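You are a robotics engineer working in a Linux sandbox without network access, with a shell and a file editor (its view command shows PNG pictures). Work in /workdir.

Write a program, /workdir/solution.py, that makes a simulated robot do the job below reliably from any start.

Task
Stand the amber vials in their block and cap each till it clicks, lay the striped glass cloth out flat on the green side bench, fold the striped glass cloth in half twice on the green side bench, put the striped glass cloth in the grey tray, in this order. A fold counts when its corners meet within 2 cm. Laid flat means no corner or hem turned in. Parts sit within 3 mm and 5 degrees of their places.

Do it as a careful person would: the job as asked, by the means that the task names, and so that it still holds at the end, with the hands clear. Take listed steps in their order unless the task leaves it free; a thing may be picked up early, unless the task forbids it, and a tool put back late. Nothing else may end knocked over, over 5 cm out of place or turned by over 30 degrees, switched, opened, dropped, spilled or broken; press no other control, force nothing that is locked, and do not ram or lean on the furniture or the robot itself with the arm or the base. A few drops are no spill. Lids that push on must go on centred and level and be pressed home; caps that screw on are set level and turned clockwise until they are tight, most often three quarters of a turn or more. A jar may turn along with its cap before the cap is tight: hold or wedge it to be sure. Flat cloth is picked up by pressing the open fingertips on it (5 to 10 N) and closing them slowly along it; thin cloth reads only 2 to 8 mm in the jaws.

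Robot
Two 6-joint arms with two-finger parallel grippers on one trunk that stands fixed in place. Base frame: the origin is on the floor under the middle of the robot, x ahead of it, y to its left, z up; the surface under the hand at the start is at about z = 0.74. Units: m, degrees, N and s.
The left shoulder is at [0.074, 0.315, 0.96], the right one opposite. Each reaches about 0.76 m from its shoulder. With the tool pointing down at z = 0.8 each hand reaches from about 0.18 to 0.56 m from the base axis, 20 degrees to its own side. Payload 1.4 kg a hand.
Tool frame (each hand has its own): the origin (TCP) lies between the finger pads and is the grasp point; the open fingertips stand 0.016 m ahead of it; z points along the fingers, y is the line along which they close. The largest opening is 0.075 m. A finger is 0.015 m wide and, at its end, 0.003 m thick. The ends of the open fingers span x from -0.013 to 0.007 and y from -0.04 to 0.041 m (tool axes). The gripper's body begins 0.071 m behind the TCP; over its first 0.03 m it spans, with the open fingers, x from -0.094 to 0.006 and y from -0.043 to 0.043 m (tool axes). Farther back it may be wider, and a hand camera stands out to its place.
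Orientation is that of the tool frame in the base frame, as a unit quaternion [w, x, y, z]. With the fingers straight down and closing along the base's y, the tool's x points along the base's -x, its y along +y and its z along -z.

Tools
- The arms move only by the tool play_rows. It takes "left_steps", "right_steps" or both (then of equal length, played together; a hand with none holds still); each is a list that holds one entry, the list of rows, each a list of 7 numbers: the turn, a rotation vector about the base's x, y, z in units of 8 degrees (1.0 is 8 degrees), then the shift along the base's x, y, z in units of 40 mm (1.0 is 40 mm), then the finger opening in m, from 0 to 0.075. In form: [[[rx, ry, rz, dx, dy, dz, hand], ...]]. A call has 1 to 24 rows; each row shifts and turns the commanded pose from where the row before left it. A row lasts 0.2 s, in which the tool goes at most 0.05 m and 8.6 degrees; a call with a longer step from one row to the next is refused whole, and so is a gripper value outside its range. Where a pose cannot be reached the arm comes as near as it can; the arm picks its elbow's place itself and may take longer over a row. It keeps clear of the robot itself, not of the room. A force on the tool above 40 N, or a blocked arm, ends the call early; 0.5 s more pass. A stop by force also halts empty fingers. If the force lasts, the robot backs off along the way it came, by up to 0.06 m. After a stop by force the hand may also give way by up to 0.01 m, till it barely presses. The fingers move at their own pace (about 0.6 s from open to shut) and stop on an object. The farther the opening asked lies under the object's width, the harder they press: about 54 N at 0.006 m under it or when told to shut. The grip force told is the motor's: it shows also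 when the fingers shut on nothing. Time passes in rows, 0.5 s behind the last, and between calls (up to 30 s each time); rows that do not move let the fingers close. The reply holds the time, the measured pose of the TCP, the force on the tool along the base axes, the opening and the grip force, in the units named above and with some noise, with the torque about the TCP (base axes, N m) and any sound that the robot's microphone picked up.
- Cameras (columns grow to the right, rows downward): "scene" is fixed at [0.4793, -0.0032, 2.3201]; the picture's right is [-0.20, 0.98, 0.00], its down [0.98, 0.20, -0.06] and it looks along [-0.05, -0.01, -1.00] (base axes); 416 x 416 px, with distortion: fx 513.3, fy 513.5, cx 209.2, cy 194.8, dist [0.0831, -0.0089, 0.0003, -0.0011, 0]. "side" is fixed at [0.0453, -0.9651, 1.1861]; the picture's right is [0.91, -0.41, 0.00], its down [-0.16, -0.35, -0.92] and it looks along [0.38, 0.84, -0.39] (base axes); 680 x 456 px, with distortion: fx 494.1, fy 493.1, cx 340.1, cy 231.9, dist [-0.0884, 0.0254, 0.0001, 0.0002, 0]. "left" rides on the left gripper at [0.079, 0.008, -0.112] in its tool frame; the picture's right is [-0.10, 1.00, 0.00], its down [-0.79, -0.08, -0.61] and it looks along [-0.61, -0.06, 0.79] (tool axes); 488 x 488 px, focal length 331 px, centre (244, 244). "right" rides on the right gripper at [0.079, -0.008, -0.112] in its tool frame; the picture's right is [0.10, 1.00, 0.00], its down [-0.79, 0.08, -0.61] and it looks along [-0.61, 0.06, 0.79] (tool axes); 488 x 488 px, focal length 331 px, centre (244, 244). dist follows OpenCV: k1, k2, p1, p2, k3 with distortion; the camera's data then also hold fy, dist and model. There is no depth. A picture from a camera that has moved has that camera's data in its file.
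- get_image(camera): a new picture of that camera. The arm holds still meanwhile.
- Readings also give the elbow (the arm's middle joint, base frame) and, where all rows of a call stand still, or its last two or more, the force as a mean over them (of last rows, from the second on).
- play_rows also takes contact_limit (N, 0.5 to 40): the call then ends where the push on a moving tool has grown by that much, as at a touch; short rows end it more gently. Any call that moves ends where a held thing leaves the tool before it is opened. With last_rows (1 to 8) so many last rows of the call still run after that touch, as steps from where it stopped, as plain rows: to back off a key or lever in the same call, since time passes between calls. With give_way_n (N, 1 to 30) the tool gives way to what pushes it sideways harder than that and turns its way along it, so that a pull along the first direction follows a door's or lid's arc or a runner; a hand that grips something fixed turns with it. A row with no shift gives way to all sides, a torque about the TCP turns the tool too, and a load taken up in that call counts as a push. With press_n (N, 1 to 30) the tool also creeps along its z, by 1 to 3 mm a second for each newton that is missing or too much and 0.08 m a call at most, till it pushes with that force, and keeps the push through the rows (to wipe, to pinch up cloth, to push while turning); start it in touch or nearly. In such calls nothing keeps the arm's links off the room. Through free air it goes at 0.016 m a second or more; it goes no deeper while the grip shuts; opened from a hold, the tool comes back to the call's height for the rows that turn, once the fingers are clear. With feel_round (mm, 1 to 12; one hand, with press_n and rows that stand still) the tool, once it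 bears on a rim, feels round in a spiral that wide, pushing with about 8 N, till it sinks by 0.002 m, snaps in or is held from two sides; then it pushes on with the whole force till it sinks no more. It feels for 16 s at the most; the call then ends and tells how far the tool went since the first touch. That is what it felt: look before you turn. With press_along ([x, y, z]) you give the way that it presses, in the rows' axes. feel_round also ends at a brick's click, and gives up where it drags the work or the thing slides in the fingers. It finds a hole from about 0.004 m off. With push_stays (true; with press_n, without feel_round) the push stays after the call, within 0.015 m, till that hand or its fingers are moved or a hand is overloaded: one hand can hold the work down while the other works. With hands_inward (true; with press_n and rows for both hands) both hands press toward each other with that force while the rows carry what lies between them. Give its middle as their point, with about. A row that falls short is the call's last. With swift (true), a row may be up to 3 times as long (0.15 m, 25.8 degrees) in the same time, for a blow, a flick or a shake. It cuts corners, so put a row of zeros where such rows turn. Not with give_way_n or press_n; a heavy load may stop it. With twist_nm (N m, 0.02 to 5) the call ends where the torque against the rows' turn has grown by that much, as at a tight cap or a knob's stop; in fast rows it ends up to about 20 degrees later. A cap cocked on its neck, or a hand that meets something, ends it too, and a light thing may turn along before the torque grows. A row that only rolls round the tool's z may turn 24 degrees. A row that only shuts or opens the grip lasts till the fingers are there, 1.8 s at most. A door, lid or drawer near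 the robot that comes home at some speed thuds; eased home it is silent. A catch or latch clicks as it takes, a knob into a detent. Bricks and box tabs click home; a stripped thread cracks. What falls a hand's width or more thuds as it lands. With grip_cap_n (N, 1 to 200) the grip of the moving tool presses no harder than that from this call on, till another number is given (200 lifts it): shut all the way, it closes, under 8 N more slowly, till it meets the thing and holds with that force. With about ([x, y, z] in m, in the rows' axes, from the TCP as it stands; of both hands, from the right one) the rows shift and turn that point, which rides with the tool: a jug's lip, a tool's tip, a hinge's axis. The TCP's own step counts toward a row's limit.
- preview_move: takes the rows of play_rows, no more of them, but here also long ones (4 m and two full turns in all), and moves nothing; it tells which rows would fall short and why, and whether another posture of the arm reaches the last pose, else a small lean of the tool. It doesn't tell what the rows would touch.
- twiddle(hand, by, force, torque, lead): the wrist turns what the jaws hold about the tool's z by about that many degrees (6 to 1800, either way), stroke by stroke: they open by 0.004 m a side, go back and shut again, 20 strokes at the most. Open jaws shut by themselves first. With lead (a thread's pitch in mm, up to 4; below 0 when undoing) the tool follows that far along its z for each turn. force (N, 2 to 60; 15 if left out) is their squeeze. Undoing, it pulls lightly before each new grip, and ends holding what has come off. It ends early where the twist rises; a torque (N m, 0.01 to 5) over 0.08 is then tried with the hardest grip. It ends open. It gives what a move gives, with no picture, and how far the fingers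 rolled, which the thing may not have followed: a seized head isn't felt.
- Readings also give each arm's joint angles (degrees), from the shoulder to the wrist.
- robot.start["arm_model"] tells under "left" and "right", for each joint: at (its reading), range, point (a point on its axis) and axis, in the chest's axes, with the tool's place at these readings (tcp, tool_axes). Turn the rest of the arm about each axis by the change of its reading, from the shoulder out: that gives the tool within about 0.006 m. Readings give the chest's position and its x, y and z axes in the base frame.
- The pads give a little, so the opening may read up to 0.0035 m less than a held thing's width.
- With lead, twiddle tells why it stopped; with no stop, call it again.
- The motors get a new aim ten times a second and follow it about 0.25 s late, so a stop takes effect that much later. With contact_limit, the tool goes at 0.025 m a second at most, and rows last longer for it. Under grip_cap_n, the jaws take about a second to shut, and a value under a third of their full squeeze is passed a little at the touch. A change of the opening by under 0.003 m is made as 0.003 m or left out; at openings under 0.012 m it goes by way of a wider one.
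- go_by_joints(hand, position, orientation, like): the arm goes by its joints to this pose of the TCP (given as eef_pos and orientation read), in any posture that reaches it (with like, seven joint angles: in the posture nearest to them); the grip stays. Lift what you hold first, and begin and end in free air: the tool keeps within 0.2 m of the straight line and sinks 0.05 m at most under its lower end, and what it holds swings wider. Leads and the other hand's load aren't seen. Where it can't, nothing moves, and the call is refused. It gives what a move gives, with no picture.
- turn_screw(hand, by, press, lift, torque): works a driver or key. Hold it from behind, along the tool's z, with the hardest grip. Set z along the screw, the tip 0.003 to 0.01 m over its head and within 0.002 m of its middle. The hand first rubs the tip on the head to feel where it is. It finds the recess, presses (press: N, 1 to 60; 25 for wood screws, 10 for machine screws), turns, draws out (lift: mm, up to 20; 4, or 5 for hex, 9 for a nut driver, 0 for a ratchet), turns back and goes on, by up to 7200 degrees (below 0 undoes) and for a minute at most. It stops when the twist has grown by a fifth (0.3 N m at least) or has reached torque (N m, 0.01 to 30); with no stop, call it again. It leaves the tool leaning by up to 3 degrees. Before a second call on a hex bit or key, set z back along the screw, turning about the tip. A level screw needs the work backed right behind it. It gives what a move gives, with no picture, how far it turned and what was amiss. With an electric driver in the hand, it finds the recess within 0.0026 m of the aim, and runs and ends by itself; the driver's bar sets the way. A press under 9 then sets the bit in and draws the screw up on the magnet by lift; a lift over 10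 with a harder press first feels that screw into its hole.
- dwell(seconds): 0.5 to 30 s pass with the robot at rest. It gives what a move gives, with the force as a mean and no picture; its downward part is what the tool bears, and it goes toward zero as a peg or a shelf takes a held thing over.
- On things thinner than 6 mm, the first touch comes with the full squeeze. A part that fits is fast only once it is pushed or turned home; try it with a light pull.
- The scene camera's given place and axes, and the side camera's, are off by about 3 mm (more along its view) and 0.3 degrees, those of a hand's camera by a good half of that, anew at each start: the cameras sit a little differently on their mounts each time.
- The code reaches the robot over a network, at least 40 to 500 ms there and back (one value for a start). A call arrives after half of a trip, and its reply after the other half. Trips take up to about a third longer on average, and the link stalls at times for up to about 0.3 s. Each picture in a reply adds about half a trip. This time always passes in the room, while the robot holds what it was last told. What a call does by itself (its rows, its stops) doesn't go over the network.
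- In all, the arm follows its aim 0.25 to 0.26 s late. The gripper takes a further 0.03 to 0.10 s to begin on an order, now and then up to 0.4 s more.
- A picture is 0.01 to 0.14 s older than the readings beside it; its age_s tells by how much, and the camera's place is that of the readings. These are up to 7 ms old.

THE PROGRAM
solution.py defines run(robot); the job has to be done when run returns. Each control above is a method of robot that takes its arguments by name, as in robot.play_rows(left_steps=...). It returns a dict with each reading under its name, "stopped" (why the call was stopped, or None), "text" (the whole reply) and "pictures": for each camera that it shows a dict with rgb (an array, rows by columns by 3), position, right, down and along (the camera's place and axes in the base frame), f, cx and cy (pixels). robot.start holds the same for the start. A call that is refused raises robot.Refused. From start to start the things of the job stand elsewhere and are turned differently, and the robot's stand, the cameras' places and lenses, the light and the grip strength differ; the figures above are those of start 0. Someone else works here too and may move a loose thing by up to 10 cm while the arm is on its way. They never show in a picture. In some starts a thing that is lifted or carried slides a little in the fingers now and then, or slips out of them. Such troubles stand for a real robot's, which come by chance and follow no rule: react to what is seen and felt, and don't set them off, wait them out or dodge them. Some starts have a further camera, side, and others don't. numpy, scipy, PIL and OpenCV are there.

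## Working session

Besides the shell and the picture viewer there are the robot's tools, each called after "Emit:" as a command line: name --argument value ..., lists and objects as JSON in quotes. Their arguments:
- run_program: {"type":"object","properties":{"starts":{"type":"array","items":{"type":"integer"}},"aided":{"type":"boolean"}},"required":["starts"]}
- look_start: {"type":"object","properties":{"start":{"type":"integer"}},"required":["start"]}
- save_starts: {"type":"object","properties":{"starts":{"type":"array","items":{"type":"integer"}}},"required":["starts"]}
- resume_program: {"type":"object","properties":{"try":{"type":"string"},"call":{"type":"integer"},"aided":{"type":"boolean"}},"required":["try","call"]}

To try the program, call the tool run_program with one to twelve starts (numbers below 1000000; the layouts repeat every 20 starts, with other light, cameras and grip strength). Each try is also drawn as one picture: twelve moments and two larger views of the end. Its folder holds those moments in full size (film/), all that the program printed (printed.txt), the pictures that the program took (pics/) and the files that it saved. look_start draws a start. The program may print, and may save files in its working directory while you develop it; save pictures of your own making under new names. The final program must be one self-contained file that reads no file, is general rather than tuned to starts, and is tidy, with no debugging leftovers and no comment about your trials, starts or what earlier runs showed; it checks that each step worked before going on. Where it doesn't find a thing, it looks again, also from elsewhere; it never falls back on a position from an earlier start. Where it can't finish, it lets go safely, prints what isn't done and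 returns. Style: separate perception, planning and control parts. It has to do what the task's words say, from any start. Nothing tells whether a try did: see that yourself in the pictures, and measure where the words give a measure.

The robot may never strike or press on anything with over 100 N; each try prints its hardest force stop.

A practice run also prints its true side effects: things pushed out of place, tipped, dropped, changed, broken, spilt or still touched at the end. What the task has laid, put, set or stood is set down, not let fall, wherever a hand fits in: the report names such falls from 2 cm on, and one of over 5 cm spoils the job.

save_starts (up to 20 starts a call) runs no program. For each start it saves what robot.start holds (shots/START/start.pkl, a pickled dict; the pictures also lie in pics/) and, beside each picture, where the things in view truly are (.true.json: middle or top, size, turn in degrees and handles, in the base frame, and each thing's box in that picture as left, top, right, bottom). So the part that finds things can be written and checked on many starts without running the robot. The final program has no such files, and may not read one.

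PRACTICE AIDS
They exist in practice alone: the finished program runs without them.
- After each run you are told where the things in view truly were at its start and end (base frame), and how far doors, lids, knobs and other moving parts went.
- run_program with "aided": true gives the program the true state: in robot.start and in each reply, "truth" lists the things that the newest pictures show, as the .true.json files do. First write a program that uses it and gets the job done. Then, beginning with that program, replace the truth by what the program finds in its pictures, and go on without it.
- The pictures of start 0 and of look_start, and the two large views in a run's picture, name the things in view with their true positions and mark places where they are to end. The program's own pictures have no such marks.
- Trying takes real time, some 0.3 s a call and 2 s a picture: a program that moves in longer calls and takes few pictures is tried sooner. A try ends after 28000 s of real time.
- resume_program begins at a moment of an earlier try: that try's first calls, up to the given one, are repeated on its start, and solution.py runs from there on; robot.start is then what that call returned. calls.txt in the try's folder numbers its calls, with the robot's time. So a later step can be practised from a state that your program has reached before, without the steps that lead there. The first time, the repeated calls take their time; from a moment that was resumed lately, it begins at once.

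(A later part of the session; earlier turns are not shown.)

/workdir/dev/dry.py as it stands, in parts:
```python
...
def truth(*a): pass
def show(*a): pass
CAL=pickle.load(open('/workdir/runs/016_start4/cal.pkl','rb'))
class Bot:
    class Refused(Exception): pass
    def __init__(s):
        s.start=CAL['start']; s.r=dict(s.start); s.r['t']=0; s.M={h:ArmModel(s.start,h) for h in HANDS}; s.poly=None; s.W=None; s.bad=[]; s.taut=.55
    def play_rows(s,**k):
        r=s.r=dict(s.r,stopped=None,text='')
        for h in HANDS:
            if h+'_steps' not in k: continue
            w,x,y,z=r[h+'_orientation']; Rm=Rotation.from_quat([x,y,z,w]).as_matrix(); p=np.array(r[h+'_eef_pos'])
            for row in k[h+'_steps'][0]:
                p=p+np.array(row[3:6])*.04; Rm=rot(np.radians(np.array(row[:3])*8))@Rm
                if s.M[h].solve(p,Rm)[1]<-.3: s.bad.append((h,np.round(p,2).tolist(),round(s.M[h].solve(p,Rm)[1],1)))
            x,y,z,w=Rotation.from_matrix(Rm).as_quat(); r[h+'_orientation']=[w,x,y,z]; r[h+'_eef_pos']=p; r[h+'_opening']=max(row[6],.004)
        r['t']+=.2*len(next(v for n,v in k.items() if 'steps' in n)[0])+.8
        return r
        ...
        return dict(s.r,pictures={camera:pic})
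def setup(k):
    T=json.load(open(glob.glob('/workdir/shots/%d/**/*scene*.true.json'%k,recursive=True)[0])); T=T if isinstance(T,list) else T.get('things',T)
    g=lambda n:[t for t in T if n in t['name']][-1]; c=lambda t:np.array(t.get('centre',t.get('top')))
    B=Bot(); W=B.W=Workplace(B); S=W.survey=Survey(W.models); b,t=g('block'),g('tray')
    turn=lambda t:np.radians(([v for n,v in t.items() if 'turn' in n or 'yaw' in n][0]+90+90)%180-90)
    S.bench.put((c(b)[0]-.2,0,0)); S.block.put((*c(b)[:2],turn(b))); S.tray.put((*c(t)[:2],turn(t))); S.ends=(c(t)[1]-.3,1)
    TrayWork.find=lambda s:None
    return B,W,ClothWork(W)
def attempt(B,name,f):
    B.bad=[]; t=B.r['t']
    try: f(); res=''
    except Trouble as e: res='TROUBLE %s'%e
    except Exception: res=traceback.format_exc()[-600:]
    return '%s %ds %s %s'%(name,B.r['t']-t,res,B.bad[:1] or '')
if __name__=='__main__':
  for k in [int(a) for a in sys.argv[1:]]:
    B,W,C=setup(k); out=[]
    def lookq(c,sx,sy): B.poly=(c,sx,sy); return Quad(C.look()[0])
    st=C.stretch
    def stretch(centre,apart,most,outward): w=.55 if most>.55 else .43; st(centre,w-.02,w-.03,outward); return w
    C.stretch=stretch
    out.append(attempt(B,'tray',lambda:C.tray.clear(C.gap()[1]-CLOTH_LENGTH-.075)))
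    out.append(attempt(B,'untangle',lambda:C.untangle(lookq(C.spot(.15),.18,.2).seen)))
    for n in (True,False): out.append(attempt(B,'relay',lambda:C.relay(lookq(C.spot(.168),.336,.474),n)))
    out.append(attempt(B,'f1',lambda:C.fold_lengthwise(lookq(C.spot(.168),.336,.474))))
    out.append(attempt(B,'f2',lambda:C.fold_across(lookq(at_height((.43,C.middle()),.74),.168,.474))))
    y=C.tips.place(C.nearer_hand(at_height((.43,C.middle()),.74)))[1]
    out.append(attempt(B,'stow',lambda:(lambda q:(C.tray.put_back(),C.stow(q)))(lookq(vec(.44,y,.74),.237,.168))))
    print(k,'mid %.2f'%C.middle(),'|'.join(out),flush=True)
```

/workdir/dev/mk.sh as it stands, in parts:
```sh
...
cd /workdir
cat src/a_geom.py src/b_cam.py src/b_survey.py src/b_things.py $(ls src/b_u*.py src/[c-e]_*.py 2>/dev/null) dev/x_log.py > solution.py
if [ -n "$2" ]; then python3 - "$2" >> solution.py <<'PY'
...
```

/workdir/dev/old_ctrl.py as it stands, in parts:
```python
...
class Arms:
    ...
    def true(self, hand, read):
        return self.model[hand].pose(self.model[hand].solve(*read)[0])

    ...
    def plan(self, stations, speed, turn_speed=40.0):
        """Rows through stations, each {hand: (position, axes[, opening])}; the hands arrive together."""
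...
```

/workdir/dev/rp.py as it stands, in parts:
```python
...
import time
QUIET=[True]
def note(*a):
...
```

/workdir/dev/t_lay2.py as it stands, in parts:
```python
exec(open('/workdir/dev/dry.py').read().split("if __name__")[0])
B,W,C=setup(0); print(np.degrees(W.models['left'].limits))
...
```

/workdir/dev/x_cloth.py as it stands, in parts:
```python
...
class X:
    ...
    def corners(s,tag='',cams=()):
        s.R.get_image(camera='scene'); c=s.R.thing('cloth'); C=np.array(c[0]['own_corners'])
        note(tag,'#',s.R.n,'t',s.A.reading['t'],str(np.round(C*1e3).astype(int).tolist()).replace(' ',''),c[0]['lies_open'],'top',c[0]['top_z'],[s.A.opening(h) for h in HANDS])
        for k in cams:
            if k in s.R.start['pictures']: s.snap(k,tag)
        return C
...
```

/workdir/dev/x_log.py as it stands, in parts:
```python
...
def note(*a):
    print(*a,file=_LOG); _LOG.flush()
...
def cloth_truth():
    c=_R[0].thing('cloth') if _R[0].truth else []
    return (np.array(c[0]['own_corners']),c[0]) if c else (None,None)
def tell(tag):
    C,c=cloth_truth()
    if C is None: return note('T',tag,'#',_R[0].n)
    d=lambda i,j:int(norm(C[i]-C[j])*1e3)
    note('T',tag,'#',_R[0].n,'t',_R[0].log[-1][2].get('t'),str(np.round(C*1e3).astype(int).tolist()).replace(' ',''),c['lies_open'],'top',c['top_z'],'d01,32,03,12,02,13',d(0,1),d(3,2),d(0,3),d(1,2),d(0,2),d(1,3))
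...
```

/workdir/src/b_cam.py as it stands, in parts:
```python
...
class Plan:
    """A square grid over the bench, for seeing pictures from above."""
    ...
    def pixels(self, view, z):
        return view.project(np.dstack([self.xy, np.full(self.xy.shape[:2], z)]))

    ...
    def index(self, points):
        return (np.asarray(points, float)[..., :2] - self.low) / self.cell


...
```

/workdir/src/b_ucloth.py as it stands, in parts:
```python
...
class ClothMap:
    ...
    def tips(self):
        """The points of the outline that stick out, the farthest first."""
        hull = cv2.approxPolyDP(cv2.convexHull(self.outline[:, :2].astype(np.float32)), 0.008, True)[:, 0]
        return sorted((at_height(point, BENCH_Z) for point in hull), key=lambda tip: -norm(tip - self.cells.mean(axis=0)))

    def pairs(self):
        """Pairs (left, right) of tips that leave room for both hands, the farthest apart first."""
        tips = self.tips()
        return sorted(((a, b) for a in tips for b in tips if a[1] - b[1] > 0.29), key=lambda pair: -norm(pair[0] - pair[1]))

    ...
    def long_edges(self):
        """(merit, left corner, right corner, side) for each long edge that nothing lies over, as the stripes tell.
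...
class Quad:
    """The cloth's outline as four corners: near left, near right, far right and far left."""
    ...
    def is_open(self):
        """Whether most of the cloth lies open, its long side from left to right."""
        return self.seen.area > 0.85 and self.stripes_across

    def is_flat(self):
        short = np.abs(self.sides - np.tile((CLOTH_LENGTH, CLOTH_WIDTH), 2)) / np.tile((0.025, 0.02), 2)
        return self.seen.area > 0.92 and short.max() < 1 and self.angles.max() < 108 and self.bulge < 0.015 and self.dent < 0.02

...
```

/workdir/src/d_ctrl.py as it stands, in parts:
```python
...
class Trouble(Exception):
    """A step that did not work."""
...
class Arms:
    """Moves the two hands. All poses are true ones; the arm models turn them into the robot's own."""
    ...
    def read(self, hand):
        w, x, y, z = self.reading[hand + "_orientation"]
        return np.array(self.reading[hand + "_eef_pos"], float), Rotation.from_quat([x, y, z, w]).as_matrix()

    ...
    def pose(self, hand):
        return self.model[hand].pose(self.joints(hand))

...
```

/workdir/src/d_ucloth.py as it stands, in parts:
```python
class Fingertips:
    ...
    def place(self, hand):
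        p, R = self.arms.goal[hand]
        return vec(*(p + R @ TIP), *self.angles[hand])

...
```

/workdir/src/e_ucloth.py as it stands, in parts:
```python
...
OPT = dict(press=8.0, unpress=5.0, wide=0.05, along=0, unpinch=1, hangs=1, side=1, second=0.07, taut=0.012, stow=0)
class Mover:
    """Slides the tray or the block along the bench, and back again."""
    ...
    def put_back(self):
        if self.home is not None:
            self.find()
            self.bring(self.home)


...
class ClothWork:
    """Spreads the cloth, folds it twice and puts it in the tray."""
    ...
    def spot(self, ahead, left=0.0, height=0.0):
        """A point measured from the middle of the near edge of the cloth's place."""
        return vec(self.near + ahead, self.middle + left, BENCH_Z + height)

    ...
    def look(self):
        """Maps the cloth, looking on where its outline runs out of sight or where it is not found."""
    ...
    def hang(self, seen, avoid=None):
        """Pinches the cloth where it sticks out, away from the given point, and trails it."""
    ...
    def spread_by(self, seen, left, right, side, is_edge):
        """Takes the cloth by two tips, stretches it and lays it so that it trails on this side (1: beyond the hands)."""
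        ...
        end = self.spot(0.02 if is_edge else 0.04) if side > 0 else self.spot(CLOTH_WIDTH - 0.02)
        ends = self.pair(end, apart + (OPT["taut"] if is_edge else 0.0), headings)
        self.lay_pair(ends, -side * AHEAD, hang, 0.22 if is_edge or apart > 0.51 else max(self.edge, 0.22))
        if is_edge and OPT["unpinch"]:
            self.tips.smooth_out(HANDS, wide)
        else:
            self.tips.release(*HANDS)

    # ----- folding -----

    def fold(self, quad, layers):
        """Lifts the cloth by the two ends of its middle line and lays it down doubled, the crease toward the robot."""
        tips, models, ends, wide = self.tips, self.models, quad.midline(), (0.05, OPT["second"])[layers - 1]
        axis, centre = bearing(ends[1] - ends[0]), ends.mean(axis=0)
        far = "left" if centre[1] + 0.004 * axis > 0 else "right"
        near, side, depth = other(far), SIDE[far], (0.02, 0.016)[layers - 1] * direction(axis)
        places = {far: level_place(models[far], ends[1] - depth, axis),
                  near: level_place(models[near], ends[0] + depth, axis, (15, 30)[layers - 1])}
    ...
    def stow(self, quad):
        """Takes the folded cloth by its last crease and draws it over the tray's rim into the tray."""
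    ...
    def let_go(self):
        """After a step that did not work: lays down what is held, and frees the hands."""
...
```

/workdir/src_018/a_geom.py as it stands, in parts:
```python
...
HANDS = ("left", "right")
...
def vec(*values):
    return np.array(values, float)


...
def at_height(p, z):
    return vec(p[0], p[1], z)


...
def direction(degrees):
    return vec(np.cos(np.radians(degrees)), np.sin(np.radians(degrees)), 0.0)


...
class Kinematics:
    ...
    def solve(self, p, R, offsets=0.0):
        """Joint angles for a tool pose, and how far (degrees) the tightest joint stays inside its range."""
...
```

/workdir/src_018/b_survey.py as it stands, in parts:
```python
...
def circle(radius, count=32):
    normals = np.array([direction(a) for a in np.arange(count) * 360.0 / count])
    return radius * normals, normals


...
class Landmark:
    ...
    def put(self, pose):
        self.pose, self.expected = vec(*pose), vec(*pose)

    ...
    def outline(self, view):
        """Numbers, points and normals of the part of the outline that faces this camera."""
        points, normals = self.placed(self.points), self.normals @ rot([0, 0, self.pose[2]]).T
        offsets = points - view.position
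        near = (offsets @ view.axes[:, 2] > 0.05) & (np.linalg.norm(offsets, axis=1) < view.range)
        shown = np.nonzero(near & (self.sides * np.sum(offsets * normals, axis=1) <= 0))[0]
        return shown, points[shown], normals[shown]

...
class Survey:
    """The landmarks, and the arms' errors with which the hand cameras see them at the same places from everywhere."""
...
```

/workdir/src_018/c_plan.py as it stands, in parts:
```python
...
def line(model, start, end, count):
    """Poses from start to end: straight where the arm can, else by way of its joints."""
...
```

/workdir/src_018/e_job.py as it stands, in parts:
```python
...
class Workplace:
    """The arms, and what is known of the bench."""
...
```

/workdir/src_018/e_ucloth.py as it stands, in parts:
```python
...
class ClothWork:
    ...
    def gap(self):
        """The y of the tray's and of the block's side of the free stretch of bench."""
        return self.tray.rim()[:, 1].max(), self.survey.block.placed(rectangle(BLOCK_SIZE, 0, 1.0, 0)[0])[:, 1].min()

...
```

```bash
cd /workdir && python3 - <<'E'
s=open('src/e_ucloth.py').read()
s=s.replace('''    # ----- folding -----
''','''    def spread(self, least=0):
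        """Works the cloth from a heap to a diagonal, from there to a long edge, and by its edges till it lies flat."""
        best, stale, passes, last_side, held, hangs = 0.0, 0, 0, 0, None, 0
        for _ in range(30):
            try:
                seen = self.look()
                quad, edges = Quad(seen), seen.long_edges() if seen.area > 0.36 else []
                tell_quad(quad, edges)
                if quad.is_flat() and passes >= least or quad.is_open() and passes >= 4:
                    return quad
                best, stale = max(best, seen.area), 0 if seen.area > best + 0.04 else stale + 1
                if edges and (stale < 3 or quad.is_open()):
                    _, left, right, side = max(edges, key=lambda edge: edge[0] - 0.3 * (edge[3] == last_side))
                    vary("edge")
                    self.spread_by(seen, left, right, side, True)
                    last_side, passes = side, passes + 1
                elif seen.pairs() and stale < 3 and (hangs >= OPT["hangs"] or seen.area > 0.36):
                    vary("pair")
                    self.spread_by(seen, *seen.pairs()[0], OPT["side"], False)
                    last_side = 0
                else:
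                    vary("hang")
                    held, best, passes, last_side, hangs = self.hang(seen, held), 0.0, 0, 0, hangs + 1
            except Trouble as trouble:
                note("TROUBLE", trouble)
                self.let_go()
        raise Trouble("the cloth could not be laid flat")

    # ----- folding -----
''')
open('src/e_ucloth.py','w').write(s)

s=open('dev/x_log.py').read()
s=s[:s.index('def show(')]+'''_LAST={}
def mosaic(views,plan,z=.742):
    ws=[];ims=[]
    for v in views:
        px=plan.pixels(v,z).astype(np.float32); ins=cv2.remap(cv2.distanceTransform(np.pad(v.clear,1).astype(np.uint8),cv2.DIST_L2,3)[1:-1,1:-1],px,None,cv2.INTER_LINEAR)
        h=v.position[2]-z; sp=np.sum((plan.xy-v.position[:2])**2,-1); ws.append((np.clip(ins/15-.07,0,1)**2*h**6/(h*h+sp)**5)**4+1e-20); ims.append(cv2.remap(v.rgb[:,:,::-1].copy(),px,None,cv2.INTER_CUBIC))
    ws=np.array(ws); return ((ws[...,None]*np.array(ims)).sum(0)/ws.sum(0)[...,None]).astype(np.uint8)
def show(m,tag,views):
    c=(m.outline.max(0)+m.outline.min(0))/2 if len(m.outline) else vec(.45,0,0); plan=Plan(c[:2]-(.25,.325),c[:2]+(.25,.325),.001); im=mosaic(views,plan)[:500,:650].copy()
    f=lambda p:tuple(np.clip(plan.index(p)[::-1],-99,1999).astype(int).tolist()); C,c=cloth_truth()
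    for k,p in enumerate([] if C is None else C): cv2.circle(im,f(p),9,(0,255,255) if k in(1,2) else (255,0,255),1)
    cv2.putText(im,'%d:%d %.2f'%(START,_R[0].n,m.area),(4,24),0,.8,(0,255,255),2)
    _LAST.update(im=im,f=f,name='m%04d.jpg'%_R[0].n); cv2.imwrite(_LAST['name'],im); tell(tag)
    S=m.survey; _LOOKS.append(dict(n=_R[0].n,ns=[v.n for v in views],C=C,tray=S.tray.pose.copy(),block=S.block.pose.copy(),open=c and c['lies_open'])); pickle.dump(_LOOKS,open('looks.pkl','wb'))
_LOOKS=[]
_picture=Arms.picture
def _numbered(s,*a,**k):
    v=_picture(s,*a,**k); v.n=_R[0].n; return v
Arms.picture=_numbered
def mark_places(places):
    for h,p in places.items(): cv2.line(_LAST['im'],*[_LAST['f'](p[:3]+k*.025*direction(p[3]+90)) for k in (1,-1)],(255,80,0),2)
    cv2.imwrite(_LAST['name'],_LAST['im'])
def tell_quad(q,edges=()):
    note('Q %.2f'%q.seen.area,np.round(q.sides*1e3),np.round(q.angles),'%.0f %.0f'%(q.bulge*1e3,q.dent*1e3),'flat' if q.is_flat() else '',sorted({(round(float(e[0]),2),e[3]) for e in edges}))
def vary(tag): pass
import os
START=int(os.getcwd().split('start')[-1].split('_')[0]) if 'start' in os.getcwd() else 0
'''
open('dev/x_log.py','w').write(s)

s=open('dev/dry.py').read()
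s=s.replace("def show(*a): pass","def show(*a): pass\ndef mark_places(*a): pass\nexec(open('/workdir/dev/t_pair.py').read().split(\"M=W.models\")[1].split('def tl')[0])")
s=s.replace("            if h+'_steps' not in k: continue\n","            if h+'_steps' not in k: continue\n            tr[h]=[]\n").replace("r=s.r=dict(s.r,stopped=None,text='')","r=s.r=dict(s.r,stopped=None,text=''); tr={}")
s=s.replace("                if s.M[h].solve(p,Rm)[1]<-.3","                tr[h].append((p,Rm))\n                if s.M[h].solve(p,Rm)[1]<-.3")
s=s.replace("        r['t']+=","""        n=len(next(iter(tr.values())))
        for i in list(range(0,n,2))+[n-1]:
            P={h:tr[h][i] if h in tr else (np.array(r[h+'_eef_pos']),Rotation.from_quat(np.roll(r[h+'_orientation'],-1)).as_matrix()) for h in HANDS}
            s.gap=min(s.gap,gap(P,max(r['left_opening'],r['right_opening'])))
            for p,Rm in P.values():
                b=p-.245*Rm[:,2]; s.trunk=min(s.trunk,int(1e3*np.hypot(b[0],max(abs(b[1])-.08,0)))); s.lean=max(s.lean,int(np.degrees(np.arccos(-Rm[2,2]))))
        r['t']+=""")
s=s.replace("s.bad=[]; s.taut=.55","s.bad=[]; s.taut=.55; globals()['M']=s.M; s.gap=(999,''); s.trunk=999; s.lean=0")
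s=s[:s.index("def setup")]+'''def setup(k):
    T=json.load(open(glob.glob('/workdir/shots/%d/**/*scene*.true.json'%k,recursive=True)[0])); T=T if isinstance(T,list) else T.get('things',T)
    g=lambda n:[t for t in T if n in t['name']][-1]; c=lambda t:np.array(t.get('centre',t.get('top')))
    B=Bot(); W=B.W=Workplace(B); S=W.survey=Survey(W.models); b,t=g('block'),g('tray')
    turn=lambda t:np.radians(([v for n,v in t.items() if 'turn' in n or 'yaw' in n][0]+90+90)%180-90)
    S.bench.put((c(b)[0]-.2,0,0)); S.block.put((*c(b)[:2],turn(b))); S.tray.put((*c(t)[:2],turn(t))); S.ends=(c(b)[1]-1.08,1)
    Mover.find=lambda s:None
    return B,W,ClothWork(W)
def attempt(B,name,f):
    B.bad=[]; t=B.r['t']; B.gap=(999,''); B.trunk=999; B.lean=0
    try: f(); res=''
    except Trouble as e: res='TROUBLE %s'%e
    except Exception: res=traceback.format_exc()[-600:]
    return '%s %ds g%d%s t%d l%d %s%s'%(name,B.r['t']-t,*B.gap,B.trunk,B.lean,res,B.bad[:1] or '')
if __name__=='__main__':
  for k in [int(a) for a in sys.argv[1:]]:
    B,W,C=setup(k); out=[]
    def lookq(c,sx,sy): B.poly=(c,sx,sy); return Quad(C.look())
    ap=C.tips.apart; C.tips.apart=lambda:min(ap(),B.taut)
    def edge(side,taut=.43):
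        q=lookq(C.spot(.168),.336,.474); B.taut=taut; C.spread_by(q.seen,*q.corners[[0,1] if side>0 else [3,2]],side,taut<.5); B.taut=9
    out.append(attempt(B,'room',C.make_room))
    held=[None]
    for _ in range(2): out.append(attempt(B,'hang',lambda:held.append(C.hang(lookq(C.spot(.15),.18,.4).seen,held[-1]))))
    for n in (1,-1): out.append(attempt(B,'diag',lambda:edge(n,.55)))
    for n in (1,-1): out.append(attempt(B,'edge',lambda:edge(n)))
    out.append(attempt(B,'f1',lambda:C.fold(lookq(C.spot(.168),.336,.474),1)))
    mid=lambda:at_height((C.tips.place('left')+C.tips.place('right'))/2,.74)*(0,1,1)+(max(C.near+.04,.36)-.025,0,0)
    out.append(attempt(B,'f2',lambda:C.fold(lookq(mid()+(.118,0,0),.237,.336),2)))
    out.append(attempt(B,'stow',lambda:C.stow(lookq(mid()+(.084,0,0),.168,.237))))
    out.append(attempt(B,'back',lambda:(C.tray.put_back(),C.block.put_back())))
    print(k,'mid %.2f'%C.middle,'|'.join(out),flush=True)
'''
open('dev/dry.py','w').write(s)
E
sed -i 's/^QUIET=\[True\]/QUIET=[not os.environ.get("V")]/' dev/rp.py
(time python3 dev/dry.py 0 13 10) 2>&1 & V=1 python3 dev/dry.py 18 | grep -v "pressed\|lifted"; wait
```

```text
0 mid -0.05 room 16s g311ch t267 l5 |hang 39s g212hh t175 l74 |hang 38s g144hc t188 l82 |diag 42s g170hh t264 l62 |diag 41s g204hh t237 l34 [('left', [0.59, 0.14, 0.78], -3.4)]|edge 42s g166hh t266 l69 |edge 40s g202hh t215 l27 [('left', [0.59, 0.14, 0.78], -3.4)]|f1 41s g35hc t181 l46 |f2 38s g15hh t182 l42 |stow 34s g122hh t202 l43 |back 11s g534cc t413 l20 
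  rim 0.004
  taut 0.570 0.550
  lay -1.0 hang 0.290 run 0.380
  taut 0.565 0.550
  lay 1.0 hang 0.290 run 0.410
  taut 0.445 0.430
  lay -1.0 hang 0.318 run 0.393
  taut 0.465 0.430
  lay 1.0 hang 0.318 run 0.408
  midline [[317.0, -50.0], [653.0, -50.0]]
  lay -1.0 hang 0.212 run 0.332
  midline [[335.0, -50.0], [571.0, -50.0]]
  lay -1.0 hang 0.133 run 0.253
  rim 0.004
18 mid -0.05 room 18s g311ch t267 l12 |hang 39s g164hc t220 l87 |hang 39s g213hh t205 l77 |diag 42s g170hh t268 l63 |diag 41s g200hh t232 l37 [('left', [0.59, 0.14, 0.71], -1.0)]|edge 41s g171hh t265 l68 |edge 42s g203hh t211 l30 [('left', [0.59, 0.15, 0.71], -0.3)]|f1 39s g22hc t181 l48 |f2 38s g16hh t182 l42 |stow 34s g123hh t203 l43 |back 14s g512cc t413 l21 
13 mid -0.05 room 38s g75ch t267 l42 |hang 39s g212hh t205 l77 |hang 38s g165hc t220 l87 |diag 40s g169hh t265 l64 |diag 41s g199hh t233 l37 [('left', [0.59, 0.15, 0.71], -1.2)]|edge 42s g169hh t266 l67 |edge 41s g199hh t211 l31 [('left', [0.59, 0.15, 0.71], -1.2)]|f1 39s g24hc t181 l48 |f2 38s g15hh t182 l42 |stow 34s g123hh t203 l42 |back 25s g528cc t413 l41 
10 mid 0.12 room 18s g311ch t267 l36 |hang 38s g82ch t183 l92 |hang 39s g213hh t162 l69 |diag 42s g171hh t227 l65 |diag 41s g214hh t216 l36 [('right', [0.56, -0.08, 0.72], -0.9)]|edge 42s g171hh t226 l70 |edge 40s g214hh t197 l29 [('right', [0.56, -0.09, 0.72], -0.8)]|f1 40s g16cc t182 l46 |f2 39s g17hh t182 l42 |stow 34s g123hh t184 l42 |back 14s g424ch t320 l35 

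real	0m58.355s
user	0m56.136s
sys	0m2.051s
```

```bash
cd /workdir; ls; ls src dev; wc -l src/*; cat dev/mk.sh; cat dev/x_log.py
```

```text
__pycache__
dev
pics
runs
shots
solution.py
src
src_018
start0
dev:
alt.py
cal.pkl
cal.py
cal_true.pkl
crop.py
dry.py
e1.py
e10.py
e11.py
e12.py
e13.py
e2.py
e3.py
e4.py
e5.py
e6.py
e7.py
e8.py
e9.py
k0.py
ld.py
lib.py
looks.py
looks_018.pkl
m0.png
m1.png
m2.png
m3.png
m4.png
mk.sh
mo.py
mont.py
old_ctrl.py
pic.py
pnp.pkl
rp.py
t_b.py
t_b2.py
t_c.py
t_col.py
t_d.py
t_diag.py
t_e.py
t_edge.py
t_f.py
t_fit.py
t_g.py
t_g2.py
t_h.py
t_heap.py
t_j.py
t_k.py
t_k2.py
t_lag.py
t_lay.py
t_lay2.py
t_look.py
t_m.py
t_map.py
t_o.py
t_p.py
t_pair.py
t_pnp.py
t_probe.py
t_probe2.py
t_probe3.py
t_r2.py
t_room.py
t_s.py
t_stiff.py
t_str.py
t_tail.py
t_tip.py
t_v.py
t_v2.py
t_w.py
t_z.py
t_z2.py
tickets
v.png
x_cloth.py
x_core.py
x_log.py

src:
a_geom.py
b_cam.py
b_survey.py
b_things.py
b_ucloth.py
c_plan.py
c_uplan.py
d_ctrl.py
d_ucloth.py
e_job.py
e_ucloth.py
   186 src/a_geom.py
   165 src/b_cam.py
   220 src/b_survey.py
   146 src/b_things.py
   184 src/b_ucloth.py
   152 src/c_plan.py
   105 src/c_uplan.py
   164 src/d_ctrl.py
   110 src/d_ucloth.py
   373 src/e_job.py
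   349 src/e_ucloth.py
  2154 total
#!/bin/bash
# mk.sh exp [rundir]: builds solution.py for an experiment
cd /workdir
cat src/a_geom.py src/b_cam.py src/b_survey.py src/b_things.py $(ls src/b_u*.py src/[c-e]_*.py 2>/dev/null) dev/x_log.py > solution.py
if [ -n "$2" ]; then python3 - "$2" >> solution.py <<'PY'
import pickle,sys
s=pickle.load(open(sys.argv[1]+'/log.pkl','rb'))[0][2]
print('START0=',repr(pickle.dumps(s)))
PY
fi
cat dev/$1.py >> solution.py
python3 -m py_compile solution.py


import pickle, time, json
np.set_printoptions(precision=4, suppress=True, linewidth=160)
_LOG=open('note.txt','w')
def note(*a):
    print(*a,file=_LOG); _LOG.flush()
class Log:
    def __init__(s,robot):
        s.r=robot; s.Refused=robot.Refused; s.start=robot.start; s.log=[('start',{},s.slim(robot.start))]; s.n=0; s.truth=robot.start.get('truth'); s.t0=time.time()
    def slim(s,r):
        r=dict(r); r['pictures']={c:{k:v for k,v in p.items() if k!='rgb'} for c,p in r.get('pictures',{}).items()}; return r
    def __getattr__(s,n):
        def f(**k):
            t=time.time()
            r=getattr(s.r,n)(**k); r['real']=time.time()-t; s.log.append((n,k,s.slim(r))); s.n+=1
            if r.get('truth'): s.truth=r['truth']
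            ex={a:b for a,b in r.items() if not (a.startswith(('left_','right_','chest','stopped in')) or 'allow a turn' in a or a in('text','t','truth','pictures','real','taken')) and b is not None}
            if ex: note('   #%d t=%s %s'%(s.n,r.get('t'),n),ex)
            return r
        return f
    def save(s):
        pickle.dump(s.log,open('log.pkl','wb')); note('real time',time.time()-s.t0)
    def thing(s,name): return [t for t in s.truth if name in t['name']]
_DBG=[]; _R=[]
def dbg(view,things,name,mark=None):
    im=view.rgb[:,:,::-1].copy(); im[view.clear==0]=im[view.clear==0]*0.7+(40,0,0); k=2
    im=cv2.resize(im,None,fx=k,fy=k,interpolation=cv2.INTER_CUBIC); px=[]
    for K,f,a in things: px+=list(view.project(f+K.outline(view.position-f-0.5*K.height*a,a)[0]))
    if mark is not None: px+=list(view.project(mark.outline(view)[1]))
    for q in px: cv2.circle(im,tuple(int(round(v)) for v in np.clip((q+0.5)*k-0.5,-99,1999)),1,(0,255,255),-1)
    cv2.imwrite('d%03d_%s.png'%(_R[0].n,name),im[60:620,200:760])
def truth_near(p):
    t=[t for t in (_R[0].truth or []) if 'centre' in t]
    if not t: return ''
    t=sorted(t,key=lambda t:norm(np.array(t['centre'])-p))[:2]
    return [(a['name'][:7],np.round((np.array(a['centre'])-p)*1e3).astype(int).tolist()[:2],a.get('foot_top_z'),a.get('tilt')) for a in t if norm((np.array(a['centre'])-p)[:2])<0.02]
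def run(robot):
    R=Log(robot); _R.append(R)
    try: go(R)
    except Exception:
        import traceback; note(traceback.format_exc()); print(traceback.format_exc()[-300:])
    finally: R.save()
def cloth_truth():
    c=_R[0].thing('cloth') if _R[0].truth else []
    return (np.array(c[0]['own_corners']),c[0]) if c else (None,None)
def tell(tag):
    C,c=cloth_truth()
    if C is None: return note('T',tag,'#',_R[0].n)
    d=lambda i,j:int(norm(C[i]-C[j])*1e3)
    note('T',tag,'#',_R[0].n,'t',_R[0].log[-1][2].get('t'),str(np.round(C*1e3).astype(int).tolist()).replace(' ',''),c['lies_open'],'top',c['top_z'],'d01,32,03,12,02,13',d(0,1),d(3,2),d(0,3),d(1,2),d(0,2),d(1,3))
def truth(tag,cam='side'):
    R=_R[0]
    if not R.truth: return
    for k in {cam,'side'}:
        if k in R.start['pictures']: cv2.imwrite('s%03d_%s_%s.png'%(R.n,tag.split()[0],k),R.get_image(camera=k)['pictures'][k]['rgb'][:,:,::-1])
    if 'side' not in R.start['pictures']: R.get_image(camera='scene')
    tell(tag)
_LAST={}
def mosaic(views,plan,z=.742):
    ws=[];ims=[]
    for v in views:
        px=plan.pixels(v,z).astype(np.float32); ins=cv2.remap(cv2.distanceTransform(np.pad(v.clear,1).astype(np.uint8),cv2.DIST_L2,3)[1:-1,1:-1],px,None,cv2.INTER_LINEAR)
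        h=v.position[2]-z; sp=np.sum((plan.xy-v.position[:2])**2,-1); ws.append((np.clip(ins/15-.07,0,1)**2*h**6/(h*h+sp)**5)**4+1e-20); ims.append(cv2.remap(v.rgb[:,:,::-1].copy(),px,None,cv2.INTER_CUBIC))
    ws=np.array(ws); return ((ws[...,None]*np.array(ims)).sum(0)/ws.sum(0)[...,None]).astype(np.uint8)
def show(m,tag,views):
    c=(m.outline.max(0)+m.outline.min(0))/2 if len(m.outline) else vec(.45,0,0); plan=Plan(c[:2]-(.25,.325),c[:2]+(.25,.325),.001); im=mosaic(views,plan)[:500,:650].copy()
    f=lambda p:tuple(np.clip(plan.index(p)[::-1],-99,1999).astype(int).tolist()); C,c=cloth_truth()
    for k,p in enumerate([] if C is None else C): cv2.circle(im,f(p),9,(0,255,255) if k in(1,2) else (255,0,255),1)
    cv2.putText(im,'%d:%d %.2f'%(START,_R[0].n,m.area),(4,24),0,.8,(0,255,255),2)
    _LAST.update(im=im,f=f,name='m%04d.jpg'%_R[0].n); cv2.imwrite(_LAST['name'],im); tell(tag)
    S=m.survey; _LOOKS.append(dict(n=_R[0].n,ns=[v.n for v in views],C=C,tray=S.tray.pose.copy(),block=S.block.pose.copy(),open=c and c['lies_open'])); pickle.dump(_LOOKS,open('looks.pkl','wb'))
_LOOKS=[]
_picture=Arms.picture
def _numbered(s,*a,**k):
    v=_picture(s,*a,**k); v.n=_R[0].n; return v
Arms.picture=_numbered
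def mark_places(places):
    for h,p in places.items(): cv2.line(_LAST['im'],*[_LAST['f'](p[:3]+k*.025*direction(p[3]+90)) for k in (1,-1)],(255,80,0),2)
    cv2.imwrite(_LAST['name'],_LAST['im'])
def tell_quad(q,edges=()):
    note('Q %.2f'%q.seen.area,np.round(q.sides*1e3),np.round(q.angles),'%.0f %.0f'%(q.bulge*1e3,q.dent*1e3),'flat' if q.is_flat() else '',sorted({(round(float(e[0]),2),e[3]) for e in edges}))
def vary(tag): pass
import os
START=int(os.getcwd().split('start')[-1].split('_')[0]) if 'start' in os.getcwd() else 0
```

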